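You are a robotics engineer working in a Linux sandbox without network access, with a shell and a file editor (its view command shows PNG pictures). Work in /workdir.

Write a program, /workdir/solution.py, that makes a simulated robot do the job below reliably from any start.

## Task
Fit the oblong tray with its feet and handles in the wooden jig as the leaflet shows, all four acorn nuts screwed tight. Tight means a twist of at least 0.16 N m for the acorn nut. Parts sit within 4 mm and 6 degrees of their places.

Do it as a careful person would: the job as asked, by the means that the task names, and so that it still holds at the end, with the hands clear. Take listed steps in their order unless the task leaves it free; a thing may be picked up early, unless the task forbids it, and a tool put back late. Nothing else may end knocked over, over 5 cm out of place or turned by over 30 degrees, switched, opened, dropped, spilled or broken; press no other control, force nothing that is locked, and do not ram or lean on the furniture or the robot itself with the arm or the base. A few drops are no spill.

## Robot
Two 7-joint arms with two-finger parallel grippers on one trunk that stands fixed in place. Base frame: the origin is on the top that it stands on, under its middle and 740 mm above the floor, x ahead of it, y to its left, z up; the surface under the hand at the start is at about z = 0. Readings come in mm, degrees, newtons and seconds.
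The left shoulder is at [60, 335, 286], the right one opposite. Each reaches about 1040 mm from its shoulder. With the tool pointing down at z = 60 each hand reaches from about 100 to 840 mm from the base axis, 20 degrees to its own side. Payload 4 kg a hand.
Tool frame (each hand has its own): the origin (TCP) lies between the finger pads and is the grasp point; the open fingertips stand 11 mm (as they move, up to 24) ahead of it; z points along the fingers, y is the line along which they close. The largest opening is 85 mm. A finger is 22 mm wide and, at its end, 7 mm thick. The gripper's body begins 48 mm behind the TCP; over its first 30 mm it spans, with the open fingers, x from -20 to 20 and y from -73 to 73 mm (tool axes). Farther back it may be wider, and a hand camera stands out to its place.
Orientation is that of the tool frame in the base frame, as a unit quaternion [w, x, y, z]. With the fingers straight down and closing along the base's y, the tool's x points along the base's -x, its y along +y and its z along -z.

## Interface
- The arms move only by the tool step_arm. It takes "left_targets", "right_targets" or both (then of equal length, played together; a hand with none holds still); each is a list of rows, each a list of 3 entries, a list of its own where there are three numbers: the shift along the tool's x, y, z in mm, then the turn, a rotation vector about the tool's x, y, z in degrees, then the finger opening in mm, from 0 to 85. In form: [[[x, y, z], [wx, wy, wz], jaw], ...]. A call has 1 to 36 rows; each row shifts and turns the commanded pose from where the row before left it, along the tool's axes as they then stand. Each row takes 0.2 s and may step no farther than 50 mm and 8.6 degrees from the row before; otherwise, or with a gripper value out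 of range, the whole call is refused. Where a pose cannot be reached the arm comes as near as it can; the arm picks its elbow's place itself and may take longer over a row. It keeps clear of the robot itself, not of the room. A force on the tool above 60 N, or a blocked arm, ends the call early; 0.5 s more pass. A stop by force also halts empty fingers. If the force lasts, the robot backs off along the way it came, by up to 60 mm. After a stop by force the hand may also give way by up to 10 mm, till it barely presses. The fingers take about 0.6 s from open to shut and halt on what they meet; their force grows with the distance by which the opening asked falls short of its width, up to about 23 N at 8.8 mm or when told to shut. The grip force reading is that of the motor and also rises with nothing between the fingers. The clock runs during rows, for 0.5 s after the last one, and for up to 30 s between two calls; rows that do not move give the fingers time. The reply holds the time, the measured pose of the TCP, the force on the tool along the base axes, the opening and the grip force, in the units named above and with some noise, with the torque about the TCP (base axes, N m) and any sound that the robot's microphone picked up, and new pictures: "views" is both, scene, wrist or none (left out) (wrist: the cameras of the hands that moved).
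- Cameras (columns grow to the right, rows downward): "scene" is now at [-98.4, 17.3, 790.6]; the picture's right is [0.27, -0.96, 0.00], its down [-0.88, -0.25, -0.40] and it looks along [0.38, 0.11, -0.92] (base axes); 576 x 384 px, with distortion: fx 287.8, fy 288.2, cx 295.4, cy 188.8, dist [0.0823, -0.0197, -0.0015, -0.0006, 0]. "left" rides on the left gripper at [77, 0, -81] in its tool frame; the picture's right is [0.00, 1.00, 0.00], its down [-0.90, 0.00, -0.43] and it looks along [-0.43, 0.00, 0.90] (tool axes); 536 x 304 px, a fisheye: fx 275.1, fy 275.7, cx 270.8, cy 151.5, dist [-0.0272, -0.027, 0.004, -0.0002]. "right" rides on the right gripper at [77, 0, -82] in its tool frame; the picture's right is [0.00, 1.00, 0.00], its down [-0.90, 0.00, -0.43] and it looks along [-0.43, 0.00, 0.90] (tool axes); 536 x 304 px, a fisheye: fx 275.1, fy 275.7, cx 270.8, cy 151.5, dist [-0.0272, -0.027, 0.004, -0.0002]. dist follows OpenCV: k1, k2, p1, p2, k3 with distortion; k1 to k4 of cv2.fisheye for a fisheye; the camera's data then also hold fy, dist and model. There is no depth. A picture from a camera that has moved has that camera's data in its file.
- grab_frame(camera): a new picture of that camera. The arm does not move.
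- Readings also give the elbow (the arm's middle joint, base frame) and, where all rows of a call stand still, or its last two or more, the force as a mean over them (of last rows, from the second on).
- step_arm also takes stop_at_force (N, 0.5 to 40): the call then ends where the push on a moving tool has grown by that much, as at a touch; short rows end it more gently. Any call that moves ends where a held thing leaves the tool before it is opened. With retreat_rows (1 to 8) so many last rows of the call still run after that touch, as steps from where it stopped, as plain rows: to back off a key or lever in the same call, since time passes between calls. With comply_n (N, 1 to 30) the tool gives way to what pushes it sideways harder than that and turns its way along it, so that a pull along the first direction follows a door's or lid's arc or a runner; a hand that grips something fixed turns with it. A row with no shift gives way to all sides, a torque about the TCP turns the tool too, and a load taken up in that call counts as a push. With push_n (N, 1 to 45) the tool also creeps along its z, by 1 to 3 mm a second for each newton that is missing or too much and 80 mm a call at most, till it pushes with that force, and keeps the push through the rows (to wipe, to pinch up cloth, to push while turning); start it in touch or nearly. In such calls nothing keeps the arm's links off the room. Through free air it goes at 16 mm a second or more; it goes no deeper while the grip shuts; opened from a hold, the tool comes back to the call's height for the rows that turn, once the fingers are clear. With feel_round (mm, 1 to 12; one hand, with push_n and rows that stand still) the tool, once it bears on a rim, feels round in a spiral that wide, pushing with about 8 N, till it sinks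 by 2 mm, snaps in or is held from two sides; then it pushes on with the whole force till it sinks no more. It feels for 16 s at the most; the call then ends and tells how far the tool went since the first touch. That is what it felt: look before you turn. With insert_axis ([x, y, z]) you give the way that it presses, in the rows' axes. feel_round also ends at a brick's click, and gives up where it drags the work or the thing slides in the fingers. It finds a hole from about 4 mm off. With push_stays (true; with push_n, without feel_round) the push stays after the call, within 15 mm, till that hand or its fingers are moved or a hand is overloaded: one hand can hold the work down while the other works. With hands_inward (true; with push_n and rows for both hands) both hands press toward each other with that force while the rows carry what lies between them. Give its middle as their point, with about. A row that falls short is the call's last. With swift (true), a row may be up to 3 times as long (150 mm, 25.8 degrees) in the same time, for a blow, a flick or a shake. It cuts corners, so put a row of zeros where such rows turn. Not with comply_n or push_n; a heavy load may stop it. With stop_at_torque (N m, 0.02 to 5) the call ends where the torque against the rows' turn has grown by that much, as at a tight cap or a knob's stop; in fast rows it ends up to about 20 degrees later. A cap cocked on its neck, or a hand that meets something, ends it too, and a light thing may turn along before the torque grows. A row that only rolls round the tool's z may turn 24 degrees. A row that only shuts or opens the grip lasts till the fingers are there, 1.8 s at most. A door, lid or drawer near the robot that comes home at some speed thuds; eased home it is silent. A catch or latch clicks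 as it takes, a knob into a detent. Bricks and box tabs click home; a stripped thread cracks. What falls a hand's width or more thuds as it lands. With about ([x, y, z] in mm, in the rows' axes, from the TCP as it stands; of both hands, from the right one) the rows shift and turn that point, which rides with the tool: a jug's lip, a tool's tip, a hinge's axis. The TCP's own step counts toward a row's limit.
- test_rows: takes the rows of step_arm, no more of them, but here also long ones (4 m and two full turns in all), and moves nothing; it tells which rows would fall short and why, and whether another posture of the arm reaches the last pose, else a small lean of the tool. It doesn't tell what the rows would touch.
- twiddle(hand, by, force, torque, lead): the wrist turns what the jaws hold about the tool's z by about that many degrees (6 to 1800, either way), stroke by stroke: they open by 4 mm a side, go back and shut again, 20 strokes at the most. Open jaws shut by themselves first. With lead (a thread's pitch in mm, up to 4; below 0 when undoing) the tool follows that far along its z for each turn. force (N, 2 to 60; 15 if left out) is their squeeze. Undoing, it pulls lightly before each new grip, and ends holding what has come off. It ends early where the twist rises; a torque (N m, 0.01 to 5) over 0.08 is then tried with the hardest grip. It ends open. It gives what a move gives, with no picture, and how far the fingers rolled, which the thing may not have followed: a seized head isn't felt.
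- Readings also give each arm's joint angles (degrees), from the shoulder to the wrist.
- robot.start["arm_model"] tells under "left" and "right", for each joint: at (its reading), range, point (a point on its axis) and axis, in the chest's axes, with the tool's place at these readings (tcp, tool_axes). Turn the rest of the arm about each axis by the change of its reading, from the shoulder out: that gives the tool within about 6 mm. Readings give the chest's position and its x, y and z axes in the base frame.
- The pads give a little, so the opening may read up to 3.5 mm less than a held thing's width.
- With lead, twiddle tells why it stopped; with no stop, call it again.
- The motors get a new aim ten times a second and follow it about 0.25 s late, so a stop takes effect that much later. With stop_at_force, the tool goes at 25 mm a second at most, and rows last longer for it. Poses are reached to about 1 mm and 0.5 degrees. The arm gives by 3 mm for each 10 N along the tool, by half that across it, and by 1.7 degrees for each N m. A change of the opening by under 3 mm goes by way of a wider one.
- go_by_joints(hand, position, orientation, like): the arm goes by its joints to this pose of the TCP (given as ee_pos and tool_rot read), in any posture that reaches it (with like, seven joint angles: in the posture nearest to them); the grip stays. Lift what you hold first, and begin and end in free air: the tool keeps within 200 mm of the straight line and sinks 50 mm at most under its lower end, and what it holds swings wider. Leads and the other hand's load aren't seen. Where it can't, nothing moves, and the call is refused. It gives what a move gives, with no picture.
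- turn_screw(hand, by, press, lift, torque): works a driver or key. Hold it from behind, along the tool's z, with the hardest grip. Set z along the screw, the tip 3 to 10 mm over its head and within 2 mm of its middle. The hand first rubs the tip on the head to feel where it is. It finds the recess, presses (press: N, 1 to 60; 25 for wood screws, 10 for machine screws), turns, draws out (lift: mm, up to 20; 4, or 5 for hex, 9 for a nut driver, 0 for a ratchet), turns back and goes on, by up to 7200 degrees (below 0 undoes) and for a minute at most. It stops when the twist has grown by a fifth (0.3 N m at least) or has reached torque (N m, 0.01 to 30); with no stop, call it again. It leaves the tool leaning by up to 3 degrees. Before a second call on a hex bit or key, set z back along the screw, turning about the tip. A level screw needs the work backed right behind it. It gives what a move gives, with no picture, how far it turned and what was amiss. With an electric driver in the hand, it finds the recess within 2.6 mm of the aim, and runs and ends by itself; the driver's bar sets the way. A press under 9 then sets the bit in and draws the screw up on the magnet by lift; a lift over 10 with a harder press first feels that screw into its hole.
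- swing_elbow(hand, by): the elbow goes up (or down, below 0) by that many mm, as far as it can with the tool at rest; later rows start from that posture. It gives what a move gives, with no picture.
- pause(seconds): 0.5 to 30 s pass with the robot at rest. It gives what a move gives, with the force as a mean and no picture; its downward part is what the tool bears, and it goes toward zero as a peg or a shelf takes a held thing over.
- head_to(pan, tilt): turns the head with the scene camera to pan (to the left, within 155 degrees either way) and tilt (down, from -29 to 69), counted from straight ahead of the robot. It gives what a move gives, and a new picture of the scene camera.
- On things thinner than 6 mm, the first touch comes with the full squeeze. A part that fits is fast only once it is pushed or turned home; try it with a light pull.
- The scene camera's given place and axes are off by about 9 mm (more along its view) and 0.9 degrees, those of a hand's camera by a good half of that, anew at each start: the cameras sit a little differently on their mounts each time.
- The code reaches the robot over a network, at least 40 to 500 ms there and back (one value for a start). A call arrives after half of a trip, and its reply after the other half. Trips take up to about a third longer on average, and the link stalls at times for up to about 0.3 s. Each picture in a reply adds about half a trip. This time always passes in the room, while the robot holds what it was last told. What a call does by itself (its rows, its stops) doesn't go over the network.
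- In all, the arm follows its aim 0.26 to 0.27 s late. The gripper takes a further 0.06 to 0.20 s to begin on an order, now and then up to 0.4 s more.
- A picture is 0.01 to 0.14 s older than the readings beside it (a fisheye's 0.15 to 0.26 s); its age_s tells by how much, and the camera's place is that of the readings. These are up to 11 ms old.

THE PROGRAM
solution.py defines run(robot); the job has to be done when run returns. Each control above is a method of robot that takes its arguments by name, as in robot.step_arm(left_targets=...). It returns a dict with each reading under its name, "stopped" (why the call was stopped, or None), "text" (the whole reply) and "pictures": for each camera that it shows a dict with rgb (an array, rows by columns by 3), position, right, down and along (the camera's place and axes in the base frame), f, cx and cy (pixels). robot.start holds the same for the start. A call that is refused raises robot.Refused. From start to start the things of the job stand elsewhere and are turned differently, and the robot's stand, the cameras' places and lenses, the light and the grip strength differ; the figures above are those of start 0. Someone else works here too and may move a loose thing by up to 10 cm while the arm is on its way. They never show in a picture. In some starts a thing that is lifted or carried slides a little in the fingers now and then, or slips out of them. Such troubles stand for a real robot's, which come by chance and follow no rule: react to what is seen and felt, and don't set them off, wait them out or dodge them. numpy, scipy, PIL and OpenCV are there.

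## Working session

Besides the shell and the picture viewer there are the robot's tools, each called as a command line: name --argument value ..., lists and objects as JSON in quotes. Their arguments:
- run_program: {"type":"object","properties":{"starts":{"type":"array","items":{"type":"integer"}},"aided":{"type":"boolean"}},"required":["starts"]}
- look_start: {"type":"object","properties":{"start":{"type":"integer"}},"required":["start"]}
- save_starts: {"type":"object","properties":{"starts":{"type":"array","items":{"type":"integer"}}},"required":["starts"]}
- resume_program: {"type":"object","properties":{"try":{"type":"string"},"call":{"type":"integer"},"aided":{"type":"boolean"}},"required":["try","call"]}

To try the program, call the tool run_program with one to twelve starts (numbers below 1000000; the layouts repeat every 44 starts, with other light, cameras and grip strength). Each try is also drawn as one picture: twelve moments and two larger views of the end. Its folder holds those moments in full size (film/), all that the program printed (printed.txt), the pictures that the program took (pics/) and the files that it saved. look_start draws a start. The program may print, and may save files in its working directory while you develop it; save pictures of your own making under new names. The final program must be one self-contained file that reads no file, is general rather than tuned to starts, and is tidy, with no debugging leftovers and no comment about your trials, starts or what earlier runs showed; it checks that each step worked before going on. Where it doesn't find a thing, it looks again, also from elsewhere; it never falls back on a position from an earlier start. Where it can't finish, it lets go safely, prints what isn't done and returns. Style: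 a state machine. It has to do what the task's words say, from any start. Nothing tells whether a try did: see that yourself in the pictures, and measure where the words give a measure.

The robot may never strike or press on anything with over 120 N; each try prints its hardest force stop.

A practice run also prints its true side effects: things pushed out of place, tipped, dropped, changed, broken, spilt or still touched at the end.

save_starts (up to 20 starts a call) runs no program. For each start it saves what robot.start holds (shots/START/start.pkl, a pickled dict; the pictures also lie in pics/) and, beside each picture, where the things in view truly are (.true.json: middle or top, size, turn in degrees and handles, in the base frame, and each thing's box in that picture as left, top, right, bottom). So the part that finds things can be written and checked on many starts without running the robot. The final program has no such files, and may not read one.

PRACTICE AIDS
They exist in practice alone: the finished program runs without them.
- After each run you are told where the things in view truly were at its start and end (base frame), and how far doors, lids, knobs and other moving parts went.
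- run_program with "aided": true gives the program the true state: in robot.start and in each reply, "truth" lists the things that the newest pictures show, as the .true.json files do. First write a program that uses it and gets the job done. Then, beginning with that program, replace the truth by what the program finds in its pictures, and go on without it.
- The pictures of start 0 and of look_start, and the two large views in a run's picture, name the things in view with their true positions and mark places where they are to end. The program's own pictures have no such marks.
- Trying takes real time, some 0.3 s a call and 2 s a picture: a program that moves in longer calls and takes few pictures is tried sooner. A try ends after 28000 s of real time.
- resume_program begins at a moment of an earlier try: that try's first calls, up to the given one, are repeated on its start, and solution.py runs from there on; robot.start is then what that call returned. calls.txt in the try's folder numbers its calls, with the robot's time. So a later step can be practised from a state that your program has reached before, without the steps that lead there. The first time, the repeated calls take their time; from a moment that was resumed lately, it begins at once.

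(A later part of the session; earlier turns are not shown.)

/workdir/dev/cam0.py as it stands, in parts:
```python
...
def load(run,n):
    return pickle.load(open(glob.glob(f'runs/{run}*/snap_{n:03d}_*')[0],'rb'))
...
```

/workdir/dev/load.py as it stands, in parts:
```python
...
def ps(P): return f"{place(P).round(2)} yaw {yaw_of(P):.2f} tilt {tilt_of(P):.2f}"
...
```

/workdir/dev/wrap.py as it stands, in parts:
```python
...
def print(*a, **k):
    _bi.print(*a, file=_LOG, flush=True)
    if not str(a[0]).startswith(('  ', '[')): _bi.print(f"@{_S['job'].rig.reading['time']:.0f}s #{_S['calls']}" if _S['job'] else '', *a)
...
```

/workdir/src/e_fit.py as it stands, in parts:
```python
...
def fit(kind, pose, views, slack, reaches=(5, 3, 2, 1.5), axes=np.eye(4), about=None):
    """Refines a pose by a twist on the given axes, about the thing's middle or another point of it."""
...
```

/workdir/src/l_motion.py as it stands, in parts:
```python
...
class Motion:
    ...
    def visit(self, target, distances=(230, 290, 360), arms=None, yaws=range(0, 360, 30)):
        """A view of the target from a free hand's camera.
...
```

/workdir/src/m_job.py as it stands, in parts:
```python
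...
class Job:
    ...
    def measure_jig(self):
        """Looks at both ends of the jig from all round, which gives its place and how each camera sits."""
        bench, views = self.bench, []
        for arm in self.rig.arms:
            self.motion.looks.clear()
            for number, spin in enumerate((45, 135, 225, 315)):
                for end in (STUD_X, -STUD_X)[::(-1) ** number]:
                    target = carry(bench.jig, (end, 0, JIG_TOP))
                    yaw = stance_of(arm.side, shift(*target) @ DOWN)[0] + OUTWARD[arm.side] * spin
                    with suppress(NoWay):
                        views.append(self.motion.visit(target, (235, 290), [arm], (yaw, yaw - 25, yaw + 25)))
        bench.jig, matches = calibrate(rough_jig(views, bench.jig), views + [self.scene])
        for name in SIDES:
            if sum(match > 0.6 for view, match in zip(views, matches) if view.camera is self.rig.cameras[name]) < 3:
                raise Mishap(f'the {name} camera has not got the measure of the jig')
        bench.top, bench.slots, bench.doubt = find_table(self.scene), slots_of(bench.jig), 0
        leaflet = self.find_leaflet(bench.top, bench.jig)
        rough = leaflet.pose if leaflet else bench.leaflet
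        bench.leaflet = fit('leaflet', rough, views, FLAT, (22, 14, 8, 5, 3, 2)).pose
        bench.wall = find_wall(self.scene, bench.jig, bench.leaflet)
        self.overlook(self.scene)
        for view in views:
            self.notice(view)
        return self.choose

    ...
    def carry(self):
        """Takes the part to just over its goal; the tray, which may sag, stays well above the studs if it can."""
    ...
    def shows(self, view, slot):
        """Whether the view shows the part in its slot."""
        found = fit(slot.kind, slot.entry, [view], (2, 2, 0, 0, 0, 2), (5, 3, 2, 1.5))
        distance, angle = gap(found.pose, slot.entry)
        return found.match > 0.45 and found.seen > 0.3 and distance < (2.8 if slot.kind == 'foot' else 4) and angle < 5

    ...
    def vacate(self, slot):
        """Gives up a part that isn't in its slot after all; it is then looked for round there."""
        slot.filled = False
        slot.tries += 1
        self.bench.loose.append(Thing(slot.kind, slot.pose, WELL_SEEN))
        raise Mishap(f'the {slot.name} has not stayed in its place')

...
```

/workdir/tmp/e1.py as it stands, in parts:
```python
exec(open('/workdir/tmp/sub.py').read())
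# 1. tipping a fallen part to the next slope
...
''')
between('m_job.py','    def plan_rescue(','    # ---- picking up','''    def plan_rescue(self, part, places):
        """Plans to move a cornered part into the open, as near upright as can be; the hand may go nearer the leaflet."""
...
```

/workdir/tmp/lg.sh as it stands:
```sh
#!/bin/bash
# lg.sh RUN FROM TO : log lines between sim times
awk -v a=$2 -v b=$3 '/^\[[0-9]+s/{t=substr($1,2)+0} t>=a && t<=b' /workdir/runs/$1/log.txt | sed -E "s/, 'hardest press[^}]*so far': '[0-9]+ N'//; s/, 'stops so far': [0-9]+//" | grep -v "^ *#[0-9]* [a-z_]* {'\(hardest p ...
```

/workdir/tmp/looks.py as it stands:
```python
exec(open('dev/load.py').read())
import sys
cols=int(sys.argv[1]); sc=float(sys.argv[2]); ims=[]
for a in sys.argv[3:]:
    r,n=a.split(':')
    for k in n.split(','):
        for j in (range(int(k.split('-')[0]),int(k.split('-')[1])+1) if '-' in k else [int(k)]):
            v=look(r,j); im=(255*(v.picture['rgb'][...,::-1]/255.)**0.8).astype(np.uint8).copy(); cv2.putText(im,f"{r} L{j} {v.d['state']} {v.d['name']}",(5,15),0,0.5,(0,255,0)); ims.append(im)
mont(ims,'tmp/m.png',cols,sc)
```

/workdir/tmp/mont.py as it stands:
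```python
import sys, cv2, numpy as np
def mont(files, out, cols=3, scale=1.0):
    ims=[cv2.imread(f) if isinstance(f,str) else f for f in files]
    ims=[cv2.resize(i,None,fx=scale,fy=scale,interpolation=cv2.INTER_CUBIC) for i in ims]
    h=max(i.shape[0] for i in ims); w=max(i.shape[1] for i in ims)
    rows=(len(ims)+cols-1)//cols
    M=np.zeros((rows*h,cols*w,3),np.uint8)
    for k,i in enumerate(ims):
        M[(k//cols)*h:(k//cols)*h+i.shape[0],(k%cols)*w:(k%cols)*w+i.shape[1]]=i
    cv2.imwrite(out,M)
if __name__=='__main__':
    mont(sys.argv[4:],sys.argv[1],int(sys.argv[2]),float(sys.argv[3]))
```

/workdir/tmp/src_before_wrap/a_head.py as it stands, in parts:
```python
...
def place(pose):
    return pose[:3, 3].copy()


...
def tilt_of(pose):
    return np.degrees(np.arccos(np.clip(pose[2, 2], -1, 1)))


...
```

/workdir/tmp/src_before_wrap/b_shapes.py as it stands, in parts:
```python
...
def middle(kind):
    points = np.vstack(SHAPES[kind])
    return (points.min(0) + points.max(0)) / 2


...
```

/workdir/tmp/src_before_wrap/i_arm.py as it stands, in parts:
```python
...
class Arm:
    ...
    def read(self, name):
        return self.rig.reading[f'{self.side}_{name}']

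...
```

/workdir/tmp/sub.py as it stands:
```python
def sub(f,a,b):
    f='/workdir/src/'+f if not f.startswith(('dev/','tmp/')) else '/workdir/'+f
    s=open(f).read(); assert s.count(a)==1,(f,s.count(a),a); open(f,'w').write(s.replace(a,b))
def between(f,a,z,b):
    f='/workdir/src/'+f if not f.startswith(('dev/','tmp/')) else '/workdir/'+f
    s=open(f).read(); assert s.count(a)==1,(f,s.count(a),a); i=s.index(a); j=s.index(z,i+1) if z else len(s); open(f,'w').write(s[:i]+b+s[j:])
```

```bash
cd /workdir && grep -ln "def examine" src/*.py; cat src/k_spot.py; grep -n "def holds_of" -B2 -A40 src/j_grasp.py | head -120
```

```text
src/k_spot.py


# ---------------------------------------------------------------- spotting the small parts

# How each part can rest on a level surface: the slope of its axis, and the height of its origin.
RESTS = {'foot': ((0, 0), (90, 11.4)), 'nut': ((0, 0), (89, 11.6), (119, 19.2)), 'handle': ((0, 0), (95.5, 10.2))}
SLOPES = {'foot': (0, 35, 62, 90, 120), 'nut': (0, 45, 89, 119), 'handle': (0, 40, 70, 95.5, 120)}


def resting(kind, slope, height, yaw):
    """A part's pose on a level surface, with its middle over the origin."""
    pose = upright(0, 0, height, yaw) @ turn(y=slope)
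    return shift(*carry(pose, middle(kind)) * (-1, -1, 0)) @ pose


def yaws_of(kind, slope):
    """Turns about the upright that are close enough together for a fit to start from."""
    if slope:
        return range(0, 360, {'foot': 24, 'nut': 45, 'handle': 12}[kind])
    return {'foot': (0, 30, 60), 'nut': (0,), 'handle': range(0, 180, 10)}[kind]


def outline_pixels(lens, kind, pose):
    pixels = lens.project(carry(pose, np.vstack(SHAPES[kind])))
    return np.split(pixels, np.cumsum([len(piece) for piece in SHAPES[kind]])[:-1])


def paint(pieces, size):
    image = np.zeros(size, np.uint8)
    for pixels in pieces:
        cv2.fillConvexPoly(image, cv2.convexHull(np.round(pixels * 8).astype(np.int32)), 1, shift=3)
    return image


def shadow(lens, thing, margin):
    """The pixels that a thing covers, with a margin round them."""
    image = paint(outline_pixels(lens, thing.kind, thing.pose), (lens.height, lens.width))
    return cv2.dilate(image, np.ones((2 * margin + 1, 2 * margin + 1))) > 0


def evidence_of(view, bench):
    """For each pixel: 1 where it shows a loose part, -1 where it doesn't, 0 where the view can't tell."""
    lens, size = view.lens, view.clear.shape
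    rays = lens.rays(np.stack(np.meshgrid(np.arange(1, size[1], 3), np.arange(1, size[0], 3)), -1))

    def hits(z):
        return place(lens.pose) + rays * ((z - lens.pose[2, 3]) / np.minimum(rays[..., 2:], -1e-3))

    def grown(mask):
        mask = cv2.dilate(mask.astype(np.uint8), np.ones((3, 3)))
        return cv2.resize(mask, size[::-1], interpolation=cv2.INTER_NEAREST) > 0

    blind = (plan_value(bench.top, hits(10)) < 8) | behind_leaflet(bench.leaflet, place(lens.pose), hits(0))
    on_jig = bench.over_jig(hits(0)) | bench.over_jig(hits(JIG_TOP))
    on_tray = np.zeros_like(on_jig)
    for tray in bench.parts('tray'):
        floor, band, rim = (tray_radius(tray.pose, hits(tray.pose[2, 3] + z)) for z in (0, 12, 23))
        on_tray |= (floor < 0.93) | (rim < 1.03)
        blind |= ((band < 0.96) | (rim < 1.02)) & ((band > 0.93) | (rim > 0.97))     # the rim's band is of brass too
    plain = 2 * np.maximum(view.contrast('part'), view.likeness('speck') * (not lens.fisheye)) - 1
    unclear = np.maximum(view.likeness('glare'), view.likeness('brass') * grown(on_tray))
    strict = np.maximum(2 * view.likeness('bare brass') - 1, unclear - 1)
    evidence = np.where(grown(on_jig | on_tray), strict, plain) * (view.clear & ~grown(blind))
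    for slot in bench.slots:
        if slot.filled and slot.kind != 'tray':
            evidence[shadow(lens, slot, 3) & ~grown(on_tray & (slot.kind == 'foot'))] = 0
    return evidence.astype(np.float32)


def unclaimed(evidence, lens, bench):
    """The evidence without that of the parts that are sure."""
    evidence = evidence.copy()
    for part in bench.small_parts():
        if part.sure:
            evidence[shadow(lens, part, 2)] = 0
    return evidence


def patches_of(evidence):
    return cv2.morphologyEx((evidence > 0).astype(np.uint8), cv2.MORPH_CLOSE, np.ones((3, 3)))


def agreement(evidence, lens, kind, pose):
    """How much evidence a part's silhouette covers, and what share of it can be seen."""
    covered = evidence[paint(outline_pixels(lens, kind, pose), evidence.shape) > 0]
    area = max(len(covered), 1)
    return covered.sum() - 0.1 * np.count_nonzero(covered == 0), covered.sum() / area, np.count_nonzero(covered) / area


class Blob:
    """A patch of a view's evidence, at a scale at which silhouettes are quickly tried on it."""

    def __init__(self, view, evidence, mask):
        self.lens, self.centre = view.lens, vec(columns.mean(), rows.mean())
        self.zoom = 0.7 / view.sharpness(self.lens.on_level(self.centre, 15))
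        self.corner = vec(columns.min(), rows.min()) - 100 / self.zoom
        self.size = (vec(np.ptp(columns), np.ptp(rows)) * self.zoom + 200).astype(int)
        own = np.where(cv2.dilate(mask.astype(np.uint8), np.ones((5, 5))) > 0, evidence, np.minimum(evidence, 0))
        self.patch = cv2.warpAffine(own, np.c_[np.eye(2), -self.corner] * self.zoom, tuple(self.size)) - 0.08

    def cover(self, kind, pose):
        """How much of the evidence a silhouette covers where it fits best, and the pixel of the part's middle there."""
        pieces = [pixels * self.zoom for pixels in outline_pixels(self.lens, kind, pose)]
        low, high = np.vstack(pieces).min(0), np.vstack(pieces).max(0)
        template = paint([pixels - low for pixels in pieces], np.minimum(high - low + 2, self.size)[::-1].astype(int))
        _, gain, _, where = cv2.minMaxLoc(cv2.matchTemplate(self.patch, template.astype(np.float32), cv2.TM_CCORR))
        return gain, self.lens.project(carry(pose, middle(kind))) + self.corner + (where - low) / self.zoom


def guesses(blob, bench):
    """For each kind, standing and lying, the pose on a level surface whose silhouette covers most of a blob."""
    levels = {0.0, JIG_TOP, *(tray.pose[2, 3] + TRAY_FLOOR for tray in bench.parts('tray'))}
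    for (kind, rests), level in itertools.product(RESTS.items(), levels):
        for rest in rests[:2]:
            poses = [resting(kind, *rest, yaw) for yaw in yaws_of(kind, rest[0])]
            height = level + carry(poses[0], middle(kind))[2]
            spot = blob.lens.on_level(blob.centre, height)
            if level in bench.level(spot + box((-12, 12), (-12, 12), (0,))):
                gain, pixel, pose = max(((*blob.cover(kind, shift(*spot[:2], level) @ pose), pose) for pose in poses),
                                        key=lambda guess: guess[0])
                yield gain, kind, shift(*blob.lens.on_level(pixel, height)[:2], level) @ pose


def identify(view, bench, evidence, blob):
    """The part that explains most of a blob, or None; one that stands is the likelier.

    Its quality runs from about 0.2 for a glimpse to over 1 for a close look.
    """
    options = sorted(((gain * (1 if tilt_of(pose) < 45 else 0.8), kind, pose)
                      for gain, kind, pose in guesses(Blob(view, evidence, blob), bench)), key=lambda guess: -guess[0])
    best, most = None, 0
    for gain, kind, pose in options[:4]:
        if gain > max(40, 0.6 * options[0][0]):
            sharpness = view.sharpness(place(pose))
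            found = fit(kind, pose, [view], FLAT * (1, 1, 1, 1, 1, 3), (2 + 3 * sharpness, 3, 2, 1.5))
            gain, purity, seen = agreement(evidence, view.lens, kind, found.pose)
            gain *= (1 + found.match) * (1 if tilt_of(pose) < 45 else 0.8)
            rests = abs(bench.level(carry(found.pose, middle(kind))) - underside(kind, pose)) < 5
            if gain > most and rests and purity > 0.4 * seen and found.match > 0.4:
                best, most = Thing(kind, found.pose, min(sharpness, 1.4) * found.match * seen * found.seen), gain
    return best


def spot(view, bench, evidence, wanted):
    """The parts that the view shows where wanted(point) holds; brass that fits no shape is a faint hint."""
    evidence, open_blobs, sightings = evidence.copy(), patches_of(evidence), []
    for _ in range(30):
        count, labels, statistics, centres = cv2.connectedComponentsWithStats(open_blobs)
        points = view.lens.on_level(centres[1:], 15) if count > 1 else []
        areas = [area / view.sharpness(point) ** 2 * wanted(point) for area, point in zip(statistics[1:, 4], points)]
        if max(areas, default=0) < 110:
            break
        blob, point = labels == 1 + np.argmax(areas), points[np.argmax(areas)]
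        sighting = identify(view, bench, evidence, blob)
        if sighting:
            sightings.append(sighting)
            explained = shadow(view.lens, sighting, 1)
            evidence[explained] = 0
            blob = explained if np.any(blob & explained) else blob
        elif view.lens.fisheye and max(areas) * view.likeness('bare brass')[blob].mean() > 90:
            level = float(bench.level(point))
            sightings.append(Thing('nut', shift(*view.lens.on_level(view.lens.project(point), level + 15)[:2], level)))
        open_blobs[blob] = 0
        if sighting and view.lens.fisheye:
            open_blobs = cv2.morphologyEx(open_blobs, cv2.MORPH_OPEN, np.ones((2, 2)))
    return sightings


def overlap(one, other):
    """Whether two parts claim the same room."""
    first, second = (carry_balls(part.pose, part_balls(part.kind)) for part in (one, other))
    return np.min(cdist(first[:, :2], second[:, :2]) - first[:, 3:] - second[:, 3]) < -6


def notice(view, bench, wanted):
    """Brings the bench's small loose parts up to date with a view; once things may have fallen, it only gives hints."""
    evidence = evidence_of(view, bench)
    for hint in [part for part in bench.small_parts() if not part.sure and wanted(place(part.pose))]:
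        _, purity, seen = agreement(evidence, view.lens, hint.kind, hint.pose)
        pixel = view.lens.project(hint.centre)
        if seen > 0.6 and purity < -0.5 * seen and np.all((pixel > 8) & (pixel < vec(*evidence.shape[::-1]) - 8)):
            bench.loose.remove(hint)
    for sighting in spot(view, bench, evidence if bench.untouched else unclaimed(evidence, view.lens, bench), wanted):
        rivals = [part for part in bench.small_parts() if overlap(part, sighting)]
        if all(sighting.quality > min(0.7, part.quality) and (bench.untouched or not part.sure) for part in rivals):
            kept = min(rivals, key=lambda part: apart(part.pose, sighting.pose), default=sighting)
            kept.kind, kept.pose, kept.quality = sighting.kind, sighting.pose, sighting.quality
            kept.sure = bench.untouched and kept.quality >= WELL_SEEN and not kept.astray
            bench.loose = [part for part in bench.loose if part not in rivals] + [kept]


# ---------------------------------------------------------------- making out a part from several sides

def blob_near(view, evidence, point):
    """The largest blob of evidence round a point, or None."""
    _, labels, statistics, centres = cv2.connectedComponentsWithStats(patches_of(evidence))
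    scale = view.sharpness(point)
    distances = np.linalg.norm(centres - view.lens.project(point), axis=1) / scale
    areas = statistics[:, 4] / scale ** 2 * ramp(distances, 60, 15)
    areas[0] = 0
    return Blob(view, evidence, labels == areas.argmax()) if areas.max() > 80 else None


def crossing(blobs, pixels, near):
    """The point that comes nearest to the rays through a pixel of each blob's view."""
    rays = [blob.lens.rays(pixel) for blob, pixel in zip(blobs, pixels)]
    normals = [np.eye(3) - np.outer(ray, ray) for ray in rays]
    pulls = [normal @ place(blob.lens.pose) for normal, blob in zip(normals, blobs)]
    return np.linalg.solve(sum(normals) + 1e-3 * np.eye(3), sum(pulls) + 1e-3 * near)


def rough_poses(blobs, point):
    """The kinds and poses whose silhouettes cover most of the blobs."""
    centre, options = crossing(blobs, [blob.centre for blob in blobs], point), []
    for kind, slopes in SLOPES.items():
        for slope, yaw in ((slope, yaw) for slope in slopes for yaw in yaws_of(kind, slope)):
            pose = turn(z=yaw) @ turn(y=slope) @ shift(*-middle(kind))
            gains, pixels = zip(*[blob.cover(kind, shift(*centre) @ pose) for blob in blobs])
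            options.append((sum(gains), kind, shift(*crossing(blobs, pixels, point)) @ pose))
    options.sort(key=lambda option: -option[0])
    return [(kind, pose) for gain, kind, pose in options[:12] if gain >= 0.85 * options[0][0]]


def at_rest(views, bench, kind, found):
    """A fitted pose, brought flat onto the surface under it if it stands on the table or the views allow that."""
    centre, axis = carry(found.pose, middle(kind)), found.pose[:3, 2]
    slope, height = min(RESTS[kind], key=lambda rest: abs(rest[0] - tilt_of(found.pose)))
    yaw = np.degrees(np.arctan2(axis[1], axis[0])) if slope else yaw_of(found.pose)
    pose = shift(*centre[:2], float(bench.level(centre))) @ resting(kind, slope, height, yaw)
    sinks = abs(carry(pose, middle(kind))[2] - centre[2])
    if abs(slope - tilt_of(found.pose)) < (22 if kind == 'nut' else 12) and sinks < 4.5:
        flat = fit(kind, pose, views, FLAT, (3, 2, 1.5))
        if flat.match > found.match - 0.12 or not Thing(kind, pose).astray:
            return flat.pose
    return found.pose


def examine(views, bench, point):
    """The small part near a point, however it lies; None if the views show none."""
    evidences = [unclaimed(evidence_of(view, bench), view.lens, bench) for view in views]
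    blobs = [blob for blob in map(blob_near, views, evidences, itertools.repeat(point)) if blob]
    resting_poses = sorted((guess for blob in blobs for guess in guesses(blob, bench)), key=lambda guess: -guess[0])
    best, most = None, 0
    for kind, pose in [guess[1:] for guess in resting_poses[:4]] + (rough_poses(blobs, point) if blobs[1:] else []):
        found = fit(kind, pose, views, (5, 5, 5, 15, 15, 15), (5, 3, 2, 1.5, 1.5))
        gains, purities, _ = zip(*[agreement(evidence, view.lens, kind, found.pose)
                                   for evidence, view in zip(evidences, views)])
        gain = sum(gain / view.sharpness(point) ** 2 for gain, view in zip(gains, views)) * (found.snug + 0.3)
        likely = found.match > 0.65 - 0.05 * len(views) and max(purities) > 0.15
        if likely and gain > most and -5 < underside(kind, found.pose) < CLUTTER:
            best, most = (kind, found), gain
    return best and Thing(best[0], at_rest(views, bench, *best), best[1].match)


def examine_tray(views, pose):
    """The tray, which lies about at that pose, on the table or on top of something; None if the views don't show it."""
    starts = [pose]
    for view in views:
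        found, eye = search(view, 'tray', cells_near(place(pose), 170)), place(view.lens.pose)
        starts += [shift(*(eye - place(found.pose)) * z / eye[2]) @ found.pose for z in (0, 25, 50) if found]
    found = max((fit('tray', start, views, (20, 20, 20, 6, 6, 6), (24, 16, 10, 6, 4, 3, 2, 1.5)) for start in starts),
                key=lambda found: found.match)
    pose = found.pose
    if abs(pose[2, 3]) < 6 and tilt_of(pose) < 3:
        pose = fit('tray', upright(*place(pose)[:2], 0, yaw_of(pose)), views, FLAT, (8, 5, 3, 2, 1.5)).pose
    return Thing('tray', pose, found.match) if found.match > 0.45 else None


def find_holes(view, pose, grip):
    """The fit of the holes of a held tray, which may have sagged from that pose about the gripped point of its rim."""
    fits = []
    for sag in (0, 5, 13, 21, 30):
        start = pose @ shift(*grip) @ turn(x=sag * np.sign(grip[1])) @ shift(*-grip)
        slid = fit('tray', start, [view], (6, 6, 6, 4, 4, 3), (16, 10, 6, 4, 3, 2, 1.5), start).pose
        swung = fit('tray', start, [view], (0.4, 0.4, 0.4, 1, 0.3, 0.3), (12, 8, 5, 3, 2, 1.5), start, grip).pose
        fits.append(fit('holes', slid, [view], (2, 2, 1.5, 0.6, 0.6, 1), (4, 3, 2, 1.5, 1.5), slid))
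        fits += [fit('holes', rough, [view], (0.6, 0.6, 0.6, 0.6, 0.3, 0.3), (6, 6, 4, 3, 2, 1.5, 1.5), rough, grip)
                 for rough in (start, swung)]
    return max(fits, key=lambda found: support(view, 'holes', found.pose) + 1.5 * support(view, 'tray', found.pose))


def relocate(view, part):
    """The pose of a part that should be where it was last seen; None if the view shows that it isn't there."""
    if part.kind == 'tray':
        found = fit('tray', part.pose, [view], FLAT, (24, 16, 10, 6, 4, 3, 2, 1.5))
        distance, angle = gap(found.pose, part.pose)
        return part.pose if found.match > 0.35 and distance < 10 and angle < 4 else None
    if part.astray:
        found = fit(part.kind, part.pose, [view], (2, 2, 2, 3, 3, 3))
        return part.pose if found.match > 0.5 and gap(found.pose, part.pose)[0] < 5 or found.seen < 0.2 else None
    starts = [shift(x, y) @ part.pose @ turn(z=yaw) for x, y in ((0, 0), (3, 0), (-3, 0), (0, 3), (0, -3))
              for yaw in ((0, 30, -30) if part.kind == 'foot' else (0,))]
    found = max((fit(part.kind, start, [view], FLAT * (1, 1, 1, 1, 1, 3), (7, 4, 2, 1.5)) for start in starts),
                key=lambda found: found.snug)
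    if found.seen < 0.2:
        return part.pose
    pose = found.pose if part.kind != 'nut' else upright(*place(found.pose), yaw_of(part.pose))
    return pose if found.match > 0.6 else None
33-
34-@lru_cache(maxsize=None)
35:def holds_of(kind, fallen=False):
36-    pitches = (0, 10, -10, 20, -20, 30, -30, 40, -40, 50, -50)
37-    if fallen:
38-        height, across, back, sizes = {'foot': (22, 3.5, 6.5, (22.5, 42, 40)), 'nut': (17, 3.5, 6.5, (23.5, 42, 40)),
39-                                       'handle': (31, 7, 4, (50.5, 66, 64))}[kind]
40-        tip = fingertip(sizes[0])
41-        ways = [(pinch(upright(0, 0, height, yaw), sign * pitch, sign * across * (pitch < 60), back, tip),
42-                 abs(pitch - 45) / 15)
43-                for yaw in range(0, 360, 180 if kind == 'handle' else 15)
44-                for pitch in (35, 45, 55, 72, 90) for sign in (1, -1)]
45-    elif kind == 'tray':
46-        sizes = (3.5, 14, 14)
47-        ways = [(pinch_down_to(turn(z=side) @ shift(x, -87.7, 6.3) @ turn(x=33) @ upright(0, 0, 11, yaw), pitch, 11),
48-                 (pitch / 25) ** 2 + (x / 16) ** 2)
49-                for side in (0, 180) for yaw in (0, 180) for x in (0, 12, -12, 24, -24) for pitch in pitches]
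50-    elif kind == 'handle':
51-        sizes = (12, 36, 26)
52-        ways = [(pinch(upright(0, 0, 44.5, yaw), pitch, 0, TIP - 2), (pitch / 35) ** 2)
53-                for yaw in (90, 270) for pitch in pitches + (60, -60)]
54-    else:
55-        height, depth, sizes = {'foot': (22, 13, (22.5, 38, 36)), 'nut': (13, 10, (23.5, 38, 32))}[kind]
56-        ways = [(pinch_down_to(upright(0, 0, height, yaw), pitch, depth, across), (pitch / 25) ** 2 + (across / 6) ** 2)
57-                for yaw in range(0, 360, 15) for pitch in pitches
58-                for across in ((0, 5, -5) if abs(pitch) < 15 else (0,))]
59-    return Holds(*map(np.array, zip(*ways)), *sizes)
60-
61-
62-def makeshift_pinches(part):
63-    """Where else a small part can be pinched: frames on it, its width there, and how poor a hold that is."""
64-    if part.kind == 'handle':   # across its bow, or by an end of its plate
65-        yield [upright(0, 0, 31, yaw) for yaw in (0, 180)], 50.5, 0
66-        yield [shift(0, y, 1.5) @ turn(x=angle) for y in (50, -50) for angle in (90, -90)], 3, 1
67-        return
68-    height, width, length = {'foot': (22, 22.5, 47), 'nut': (12, 23.5, 29)}[part.kind]
69-    yield [upright(0, 0, height, yaw) for yaw in range(0, 360, 15)], width, 0
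70-    yield [shift(z=length / 2) @ turn(x=angle) for angle in (90, -90)], length, 0
71-    if part.kind == 'nut':      # it is nearly a ball, so any way round will do
72-        yield [inverse(part.pose) @ upright(*part.centre, yaw) for yaw in range(0, 360, 15)], 26, 2
73-
74-
75-def makeshift_holds(part):
```

```bash
cd /workdir && python3 - <<'E'
exec(open('/workdir/tmp/sub.py').read())
sub('m_job.py','''        with suppress(NoWay):
            if self.shows(view, slot) or any(self.shows(self.motion.visit(target, distances), slot) for _ in range(3)):
                return
        self.vacate(slot)
''','''        with suppress(NoWay):
            for look in itertools.chain([view], (self.motion.visit(target, distances) for _ in range(3))):
                if slot.kind == 'foot' and leans(look, slot.pose):
                    break
                if self.shows(look, slot):
                    return
        self.vacate(slot)
''')
sub('k_spot.py','''def relocate(view, part):''','''def leans(view, pocket):
    """Whether the view shows that a foot stands askew in its pocket."""
    found = fit('foot', pocket, [view], (1, 1, 1, 8, 8, 2), (7, 5, 3, 2, 1.5), about=np.zeros(3))
    return found.match > 0.7 and tilt_of(found.pose) > 9


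def relocate(view, part):''')
E
cat build.py; ls runs/039_start109 | grep state | head -80 | tr '\n' ' '; sed -n 455,470p runs/039_start109/calls.txt | cut -c1-150
```

```text
"""build.py final | dev [extra python] | resume RUNDIR CALL [extra python]"""
import glob, sys, base64, shutil, time, os
src = ''.join(open(f).read() for f in sorted(glob.glob('/workdir/src/[a-z]_*.py')))
mode = sys.argv[1]
if mode != 'final':
    src += open('/workdir/dev/wrap.py').read()
    extra = sys.argv[2:]
    if mode == 'resume':
        f = sorted(glob.glob(f'/workdir/runs/{extra[0]}/state_{int(extra[1]):04d}_*'), key=os.path.getmtime)[0]; print(f)
        src += f"\n_RESUME = {base64.b64encode(open(f,'rb').read())!r}\n_RESUME_CALL = {int(extra[1])}\n"; extra = extra[2:]
    for e in extra: src += '\n' + (open(e).read() if e.endswith('.py') else e) + '\n'
compile(src, 'solution.py', 'exec'); open('/workdir/solution.py', 'w').write(src)
shutil.copytree('/workdir/src', f'/workdir/bak/src_{time.strftime("%d_%H%M%S")}')
print(len(src.splitlines()), 'lines')
state_0078_choose.pkl state_0078_study.pkl state_0078_take_stock.pkl state_0090_study.pkl state_0090_take_stock.pkl state_0096_choose.pkl state_0096_take_stock.pkl state_0098_approach.pkl state_0102_grasp.pkl state_0109_carry.pkl state_0111_seat.pkl state_0119_release.pkl state_0123_choose.pkl state_0124_approach.pkl state_0128_grasp.pkl state_0135_carry.pkl state_0137_seat.pkl state_0145_release.pkl state_0149_choose.pkl state_0150_approach.pkl state_0154_grasp.pkl state_0161_carry.pkl state_0163_seat.pkl state_0171_release.pkl state_0175_choose.pkl state_0180_approach.pkl state_0184_grasp.pkl state_0191_carry.pkl state_0193_seat.pkl state_0201_release.pkl state_0205_choose.pkl state_0205_inspect.pkl state_0213_choose.pkl state_0214_approach.pkl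 state_0218_grasp.pkl state_0225_carry.pkl state_0227_set_down.pkl state_0233_choose.pkl state_0233_study.pkl state_0233_take_stock.pkl state_0242_choose.pkl state_0242_take_stock.pkl state_0244_approach.pkl state_0249_grasp.pkl state_0256_carry.pkl state_0258_set_down.pkl state_0264_choose.pkl state_0264_study.pkl state_0264_take_stock.pkl state_0279_choose.pkl state_0279_take_stock.pkl state_0280_approach.pkl state_0284_grasp.pkl state_0291_carry.pkl state_0293_set_down.pkl state_0299_choose.pkl state_0299_study.pkl state_0299_take_stock.pkl state_0317_choose.pkl state_0317_take_stock.pkl state_0322_approach.pkl state_0326_grasp.pkl state_0334_carry.pkl state_0339_choose.pkl state_0339_recover.pkl state_0339_study.pkl state_0339_take_stock.pkl state_0351_choose.pkl state_0351_take_stock.pkl state_0354_approach.pkl state_0358_grasp.pkl state_0363_recover.pkl state_0365_choose.pkl state_0365_study.pkl state_0365_take_stock.pkl state_0374_choose.pkl state_0374_take_stock.pkl state_0376_approach.pkl state_0381_grasp.pkl state_0386_carry.pkl 455 696.1 s test_rows
456 701.5 s step_arm
457 702.8 s pause
458 702.9 s grab_frame
459 703.1 s test_rows
460 711.0 s step_arm
461 712.3 s pause
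462 712.4 s grab_frame
463 714.4 s swing_elbow
464 714.5 s test_rows
465 717.8 s step_arm
466 719.1 s pause
467 719.2 s grab_frame
468 719.5 s test_rows
469 727.3 s step_arm
470 728.9 s pause
```

```bash
cd /workdir && ls runs/039_start109 | grep state_046; grep -n "STOP\|_UNTIL\|def run\|_RESUME" dev/wrap.py | head -30; sed -n '/def run/,$p' dev/wrap.py | head -60
```

```text
state_0462_choose.pkl
state_0462_inspect.pkl
state_0462_take_stock.pkl
25:    if r.get('stopped') and not ('stop_at_force' in a and 'changed by as much' in r['stopped']): odd['STOP'] = r['stopped']
94:        if _STOP(self, name): return None
112:def _STOP(job, name): return False
113:_RESUME = None
114:def run(robot):
115:    if _RESUME:
116:        import io; k = _U(io.BytesIO(_zl.decompress(_b64.b64decode(_RESUME)))).load(); _S['calls'] = _RESUME_CALL
119:    if _RESUME:
def run(robot):
    if _RESUME:
        import io; k = _U(io.BytesIO(_zl.decompress(_b64.b64decode(_RESUME)))).load(); _S['calls'] = _RESUME_CALL
        robot.start = {**k['reading'], **robot.start, 'pictures': {}}
    job = _S['job'] = Job(robot)
    if _RESUME:
        job.bench, job.rig.cameras, job.stage = k['bench'], k['cameras'], k['stage']; job.motion = Motion(job.rig, job.bench); job.motion.looks, job.motion.tried = k['looks'], k['tried']; vars(job).update(k['more'])
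        for a, v in zip(job.rig.arms, k['arms']): vars(a).update(v)
        if k['task']: job.task = Task(**{**k['task'], 'arm': k['task']['arm'] and job.rig.arms[SIDES.index(k['task']['arm'])]})
        job.survey = getattr(job, k['state'])
    try: job.run()
    except Exception: print('CRASH', _tb.format_exc())
    print(f"END {job.rig.reading['time']:.0f}s calls {_S['calls']} looks {_S['looks']} cpu {_tm.process_time():.0f} mishaps {job.mishaps}")
```

```bash
cd /workdir && python3 build.py resume 039_start109 462 "def _STOP(job, name): return job.stage == 'handle' or job.rig.reading['time'] > 1250"
```

```text
/workdir/runs/039_start109/state_0462_take_stock.pkl
2619 lines
```

resume_program --try "039_start109" --call 462 --aided true

```text
start 109: the program ran to its end; ended at 1278 s after 345 calls; force stops 0; side effects: none; picture: runs/040_start109/film.png
truly, at the start (base frame, mm): tray foot middle [239.0, 61.0, 24.0], turned 48.0 degrees; tray foot middle [569.0, 169.0, 24.0], turned 33.0 degrees; tray foot middle [211.0, -145.0, 24.0], turned -73.0 degrees; tray foot middle [291.0, -133.0, 24.0], turned -158.0 degrees; oblong tray middle [938.0, 37.0, 12.0], turned 3.0 degrees; tray handle middle [440.0, -140.0, 25.0], turned -73.0 degrees; tray handle middle [351.0, 12.0, 25.0], turned -84.0 degrees; acorn nut middle [367.0, -68.0, 15.0], turned 39.0 degrees; acorn nut middle [464.0, 174.0, 15.0], turned 89.0 degrees; acorn nut middle [111.0, 116.0, 15.0], turned 115.0 degrees; acorn nut middle [296.0, 242.0, 15.0], turned 115.0 degrees; leaflet middle [598.0, -291.0, 133.0], turned -179.0 degrees
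truly, at the end (base frame, mm): tray foot middle [652.0, -82.0, 35.0], turned 0.0 degrees; tray foot middle [443.0, 22.0, 37.0], turned 0.0 degrees; tray foot middle [652.0, 22.0, 35.0], turned 1.0 degrees; tray foot middle [443.0, -82.0, 37.0], turned 180.0 degrees; oblong tray middle [724.0, 245.0, 12.0], turned 45.0 degrees; tray handle middle [271.0, -138.0, 25.0], turned -90.0 degrees; tray handle middle [242.0, -11.0, 25.0], turned -135.0 degrees; acorn nut middle [306.0, 56.0, 15.0], turned 83.0 degrees; acorn nut middle [464.0, 174.0, 15.0], turned 89.0 degrees; acorn nut middle [111.0, 116.0, 15.0], turned 115.0 degrees; acorn nut middle [296.0, 242.0, 15.0], turned 115.0 degrees
@728s #471 the foot 1 has not stayed in its place
@747s #485 the foot 2 has not stayed in its place
@1278s #807 not done: foot 1, foot 2, tray, handle 1, handle 2, nut 1, nut 2, nut 3, nut 4
@1278s #807 END 1278s calls 807 looks 74 cpu 48 mishaps 2
```

```bash
cd /workdir; bash tmp/lg.sh 040_start109 700 900 200 | head -120
```

```text
[712s #462 cpu1] take_stock
      stock nut (463.5 174.0 0.0 y-0.1 t0.0) q0.74 sure
      stock nut (295.9 241.0 0.0 y0.3 t0.0) q0.61 sure
      stock nut (110.4 117.0 0.0 y3.6 t0.0) q1.15 sure
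      stock handle (241.5 -9.6 0.0 y44.9 t0.0) q1.00 sure
      stock handle (270.7 -137.7 0.0 y90.3 t0.0) q1.00 sure
      stock nut (305.1 56.8 0.0 y6.4 t0.0) q1.00 sure
      stock tray (723.2 245.0 0.0 y44.8 t0.0) q1.00 sure
[712s #462 cpu1] choose
[712s #462 cpu1] inspect
      fit leans L0 foot (447.1 -81.6 11.3 y-179.7 t2.9) m0.38 s0.26 d[-0.2 -0.2  0.3  2.7  1.2  0.3] err[4.6 -0.7 -2.3 y0.3 T15 z11]
      fit shows L0 foot (446.5 -82.1 11.0 y-179.8 t0.0) m0.38 s0.26 d[-0.8 -0.7  0.   0.   0.   0.2] err[3.5 -0.1 -2.5 y0.2 T15 z11]
      fit leans L1 foot (449.3 -81.7 12.1 y-179.2 t16.0) m0.92 s1.00 d[  2.   -0.3   1.1   0.9 -15.9   0.9] err[-0.1 -0.1 -2.3 y0.8 T15 z11]
the foot 1 has not stayed in its place
[728s #471 cpu2] recover
[728s #471 cpu2] choose
[728s #471 cpu2] take_stock
[728s #471 cpu2] study
      examine L[2, 3] at [447. -81.  34.] -> foot (447.8 -81.3 13.4 y1.5 t14.6) q0.86 err[-1.2 0.7 -0.9 y1.5 T15 z11]
      spot L2 
      spot L3 
[741s #480 cpu3] take_stock
      stock nut (463.5 174.0 0.0 y-0.1 t0.0) q0.74 sure
      stock nut (295.9 241.0 0.0 y0.3 t0.0) q0.61 sure
      stock nut (110.4 117.0 0.0 y3.6 t0.0) q1.15 sure
      stock handle (241.5 -9.6 0.0 y44.9 t0.0) q1.00 sure
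      stock handle (270.7 -137.7 0.0 y90.3 t0.0) q1.00 sure
      stock nut (305.1 56.8 0.0 y6.4 t0.0) q1.00 sure
      stock tray (723.2 245.0 0.0 y44.8 t0.0) q1.00 sure
      stock foot (447.8 -81.3 13.4 y1.5 t14.6) q1.00 sure
[741s #480 cpu3] choose
[741s #480 cpu3] inspect
      fit leans L4 foot (447.2 22.7 11.2 y179.1 t14.1) m0.88 s1.00 d[ -0.1   0.1   0.2   1.  -14.1  -0.7] err[-1.6 0.3 -3.0 y-0.9 T14 z11]
the foot 2 has not stayed in its place
[747s #485 cpu3] recover
[747s #485 cpu3] choose
[747s #485 cpu3] take_stock
[747s #485 cpu3] study
      examine L[5, 6] at [447.  23.  34.] -> NONE
      examine L[5, 6, 7] at [447.  23.  34.] -> nut (460.0 23.8 19.7 y-163.3 t81.5) q0.56 err[139.7 -32.0 6.9 y-0.0 T0 z0]
      spot L5 nut q0.00 (436 14 18) err[129.6 -41.8 17.5 y0.0 T0 z0]
      spot L6 nut q0.00 (450 12 18) err[144.0 -44.1 17.5 y0.0 T0 z0]
      spot L7 nut q0.00 (436 14 18) err[129.7 -42.3 17.5 y0.0 T0 z0]
[771s #503 cpu7] take_stock
[771s #503 cpu7] study
      fit at_rest L8 nut (463.7 174.9 0.0 y2.2 t0.0) m0.93 s1.00 d[-0.3  0.2  0.   0.   0.  -0.4] err[-0.3 0.9 -0.5 y0.0 T0 z0]
      examine L[8, 9] at [464. 174.  14.] -> nut (463.7 174.9 0.0 y2.2 t0.0) q0.98 err[-0.3 0.9 -0.5 y0.0 T0 z0]
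      fit at_rest L8 nut (463.8 175.0 0.0 y1.0 t0.0) m0.94 s1.00 d[-0.2  0.3  0.   0.   0.  -0.1] err[-0.2 1.0 -0.5 y0.0 T0 z0]
      examine L[8, 9, 10] at [464. 174.  14.] -> nut (463.8 175.0 0.0 y1.0 t0.0) q0.94 err[-0.2 1.0 -0.5 y0.0 T0 z0]
      spot L8 nut q0.91 (296 242 0) err[-0.3 -0.0 -0.5 y0.0 T0 z0] | nut q0.00 (435 11 18) err[128.6 -45.3 17.5 y0.0 T0 z0]
      spot L9 nut q0.95 (306 57 0) err[-0.4 1.3 -0.5 y0.0 T0 z0] | nut-lying q0.24 (449 2 30) err[140.0 -39.6 14.9 y-0.0 T0 z0]
      spot L10 nut q0.91 (296 242 0) err[-0.2 0.4 -0.5 y0.0 T0 z0]
[787s #515 cpu10] take_stock
[787s #515 cpu10] study
      fit at_rest L11 nut (304.9 56.9 0.0 y48.9 t0.0) m0.97 s1.00 d[-0.1 -0.   0.   0.   0.  -0.5] err[-1.1 0.9 -0.5 y-0.0 T0 z0]
      examine L[11, 12] at [306.  57.  14.] -> nut (304.9 56.9 0.0 y48.9 t0.0) q0.98 err[-1.1 0.9 -0.5 y-0.0 T0 z0]
      fit at_rest L11 nut (304.9 56.9 0.0 y3.0 t0.0) m0.98 s1.00 d[-0.1  0.1  0.   0.   0.  -0.6] err[-1.1 0.9 -0.5 y0.0 T0 z0]
      examine L[11, 12, 13] at [306.  57.  14.] -> nut (304.9 56.9 0.0 y3.0 t0.0) q0.98 err[-1.1 0.9 -0.5 y0.0 T0 z0]
      spot L11 nut q0.79 (111 117 0) err[-0.2 0.8 -0.5 y0.0 T0 z0] | nut q0.10 (444 22 18) err[137.5 -34.1 17.5 y0.0 T0 z0]
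      spot L12 nut q0.93 (295 242 0) err[-0.9 0.2 -0.5 y-0.0 T0 z0] | nut q0.00 (467 12 18) err[3.3 -162.0 17.5 y0.0 T0 z0]
      spot L13 nut q0.79 (111 117 0) err[-0.1 0.7 -0.5 y0.0 T0 z0] | nut q0.24 (445 17 18) err[139.2 -39.0 17.5 y0.0 T0 z0]
[803s #527 cpu14] take_stock
[803s #527 cpu14] study
      fit at_rest L14 nut (294.8 242.5 0.0 y1.4 t0.0) m0.99 s1.00 d[-0.1  0.3  0.   0.   0.  -0.4] err[-1.2 0.5 -0.5 y0.0 T0 z0]
      examine L[14, 15] at [295. 242.  14.] -> nut (294.8 242.5 0.0 y1.4 t0.0) q0.96 err[-1.2 0.5 -0.5 y0.0 T0 z0]
      fit at_rest L14 nut (294.9 242.4 0.0 y3.9 t0.0) m0.96 s1.00 d[ 0.  -0.   0.   0.   0.   0.6] err[-1.1 0.4 -0.5 y0.0 T0 z0]
      examine L[14, 15, 16] at [295. 242.  14.] -> nut (294.9 242.4 0.0 y3.9 t0.0) q0.98 err[-1.1 0.4 -0.5 y0.0 T0 z0]
      spot L14 
      spot L15 nut q0.86 (111 118 0) err[-0.3 1.6 -0.5 y0.0 T0 z0]
      spot L16 nut q0.73 (111 117 0) err[-0.0 0.6 -0.5 y0.0 T0 z0]
[822s #539 cpu17] take_stock
[822s #539 cpu17] study
      fit at_rest L17 nut (110.1 116.9 0.0 y3.4 t0.0) m1.00 s1.00 d[-0.1  0.1  0.   0.   0.  -1.2] err[-0.9 0.9 -0.5 y0.0 T0 z0]
      examine L[17, 18] at [111. 117.  14.] -> nut (110.1 116.9 0.0 y3.4 t0.0) q0.99 err[-0.9 0.9 -0.5 y0.0 T0 z0]
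      fit at_rest L17 nut (110.1 117.0 0.0 y122.1 t0.0) m0.97 s1.00 d[-0.   0.   0.   0.   0.  -1.4] err[-0.9 1.0 -0.5 y0.0 T0 z0]
      examine L[17, 18, 19] at [111. 117.  14.] -> nut (110.1 117.0 0.0 y122.1 t0.0) q0.97 err[-0.9 1.0 -0.5 y0.0 T0 z0]
      spot L17 
      spot L18 
      spot L19 
[842s #553 cpu19] take_stock
      spot L20 
      spot L21 
      spot L22 
      spot L23 
      spot L24 nut-lying q0.03 (218 20 12) err[-97.9 -25.8 -3.1 y-0.0 T0 z0]
      spot L25 nut q0.02 (274 -50 0) err[-31.9 -106.0 -0.5 y0.0 T0 z0]
[874s #575 cpu22] take_stock
      spot L26 nut q0.00 (430 19 18) err[123.7 -36.9 17.5 y0.0 T0 z0]
[880s #579 cpu22] take_stock
      spot L27 
[883s #583 cpu22] take_stock
      spot L28 
[887s #587 cpu22] take_stock
      spot L29 
[891s #591 cpu22] take_stock
      spot L30 
[895s #595 cpu23] take_stock
      spot L31 
```

```bash
cd /workdir && python3 tmp/looks.py 3 1 040_start109:2,3,4,5,6,7 && cat > tmp/t2.py <<'E'
exec(open('/workdir/dev/load.py').read())
for ns,xy in (((2,3),(447,-81)),((5,6),(447,23)),((5,6,7),(447,23))):
    vs=[look('040_start109',n) for n in ns]
    slot=min((q for q in vs[0].bench.slots if q.kind=='foot'),key=lambda q:np.linalg.norm(place(q.pose)[:2]-xy))
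    for sl in ((1,1,1,8,8,2),(2,2,2,10,10,3)):
        f=fit('foot',slot.pose,vs,sl,(7,5,3,2,1.5),about=np.zeros(3)); print(ns,ps(f.pose),carry(f.pose,middle('foot')),f.match,f.seen,f.snug)
    print([ (t['centre'],t.get('tilt')) for t in vs[0].truth if 'foot' in t['name']] if vs[0].truth else None)
E
python3 tmp/t2.py
```

```text
(2, 3) [447.53 -81.4   12.9 ] yaw 179.94 tilt 13.94 [441.87 -81.31  35.71] 0.8680555555555556 1.0 0.5780131776082168
(2, 3) [447.73 -81.38  13.27] yaw 179.94 tilt 14.53 [441.83 -81.34  36.02] 0.8896551724137931 1.0 0.593126539205258
[([652.0, -82.0, 35.0], 0), ([443.0, 22.0, 37.0], 14), ([652.0, 22.0, 35.0], 0), ([443.0, -82.0, 37.0], 15)]
(5, 6) [448.47  22.68  12.73] yaw -177.70 tilt 14.77 [442.48  22.52  35.45] 0.875 1.0 0.6055864251122349
(5, 6) [448.86  22.84  13.32] yaw -177.12 tilt 15.93 [442.41  22.62  35.91] 0.9253731343283582 1.0 0.6413202158300217
[([652.0, -82.0, 35.0], 0), ([443.0, 22.0, 37.0], 14), ([652.0, 22.0, 35.0], 0), ([443.0, -82.0, 37.0], 15)]
(5, 6, 7) [448.63  22.71  12.98] yaw -177.44 tilt 15.37 [442.4   22.55  35.64] 0.9207920792079208 1.0 0.6374772106979372
(5, 6, 7) [448.78  22.85  13.34] yaw -176.83 tilt 15.79 [442.38  22.63  35.96] 0.9359605911330049 1.0 0.6508757030162323
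[([652.0, -82.0, 35.0], 0), ([443.0, 22.0, 37.0], 14), ([652.0, 22.0, 35.0], 0), ([443.0, -82.0, 37.0], 15)]
```

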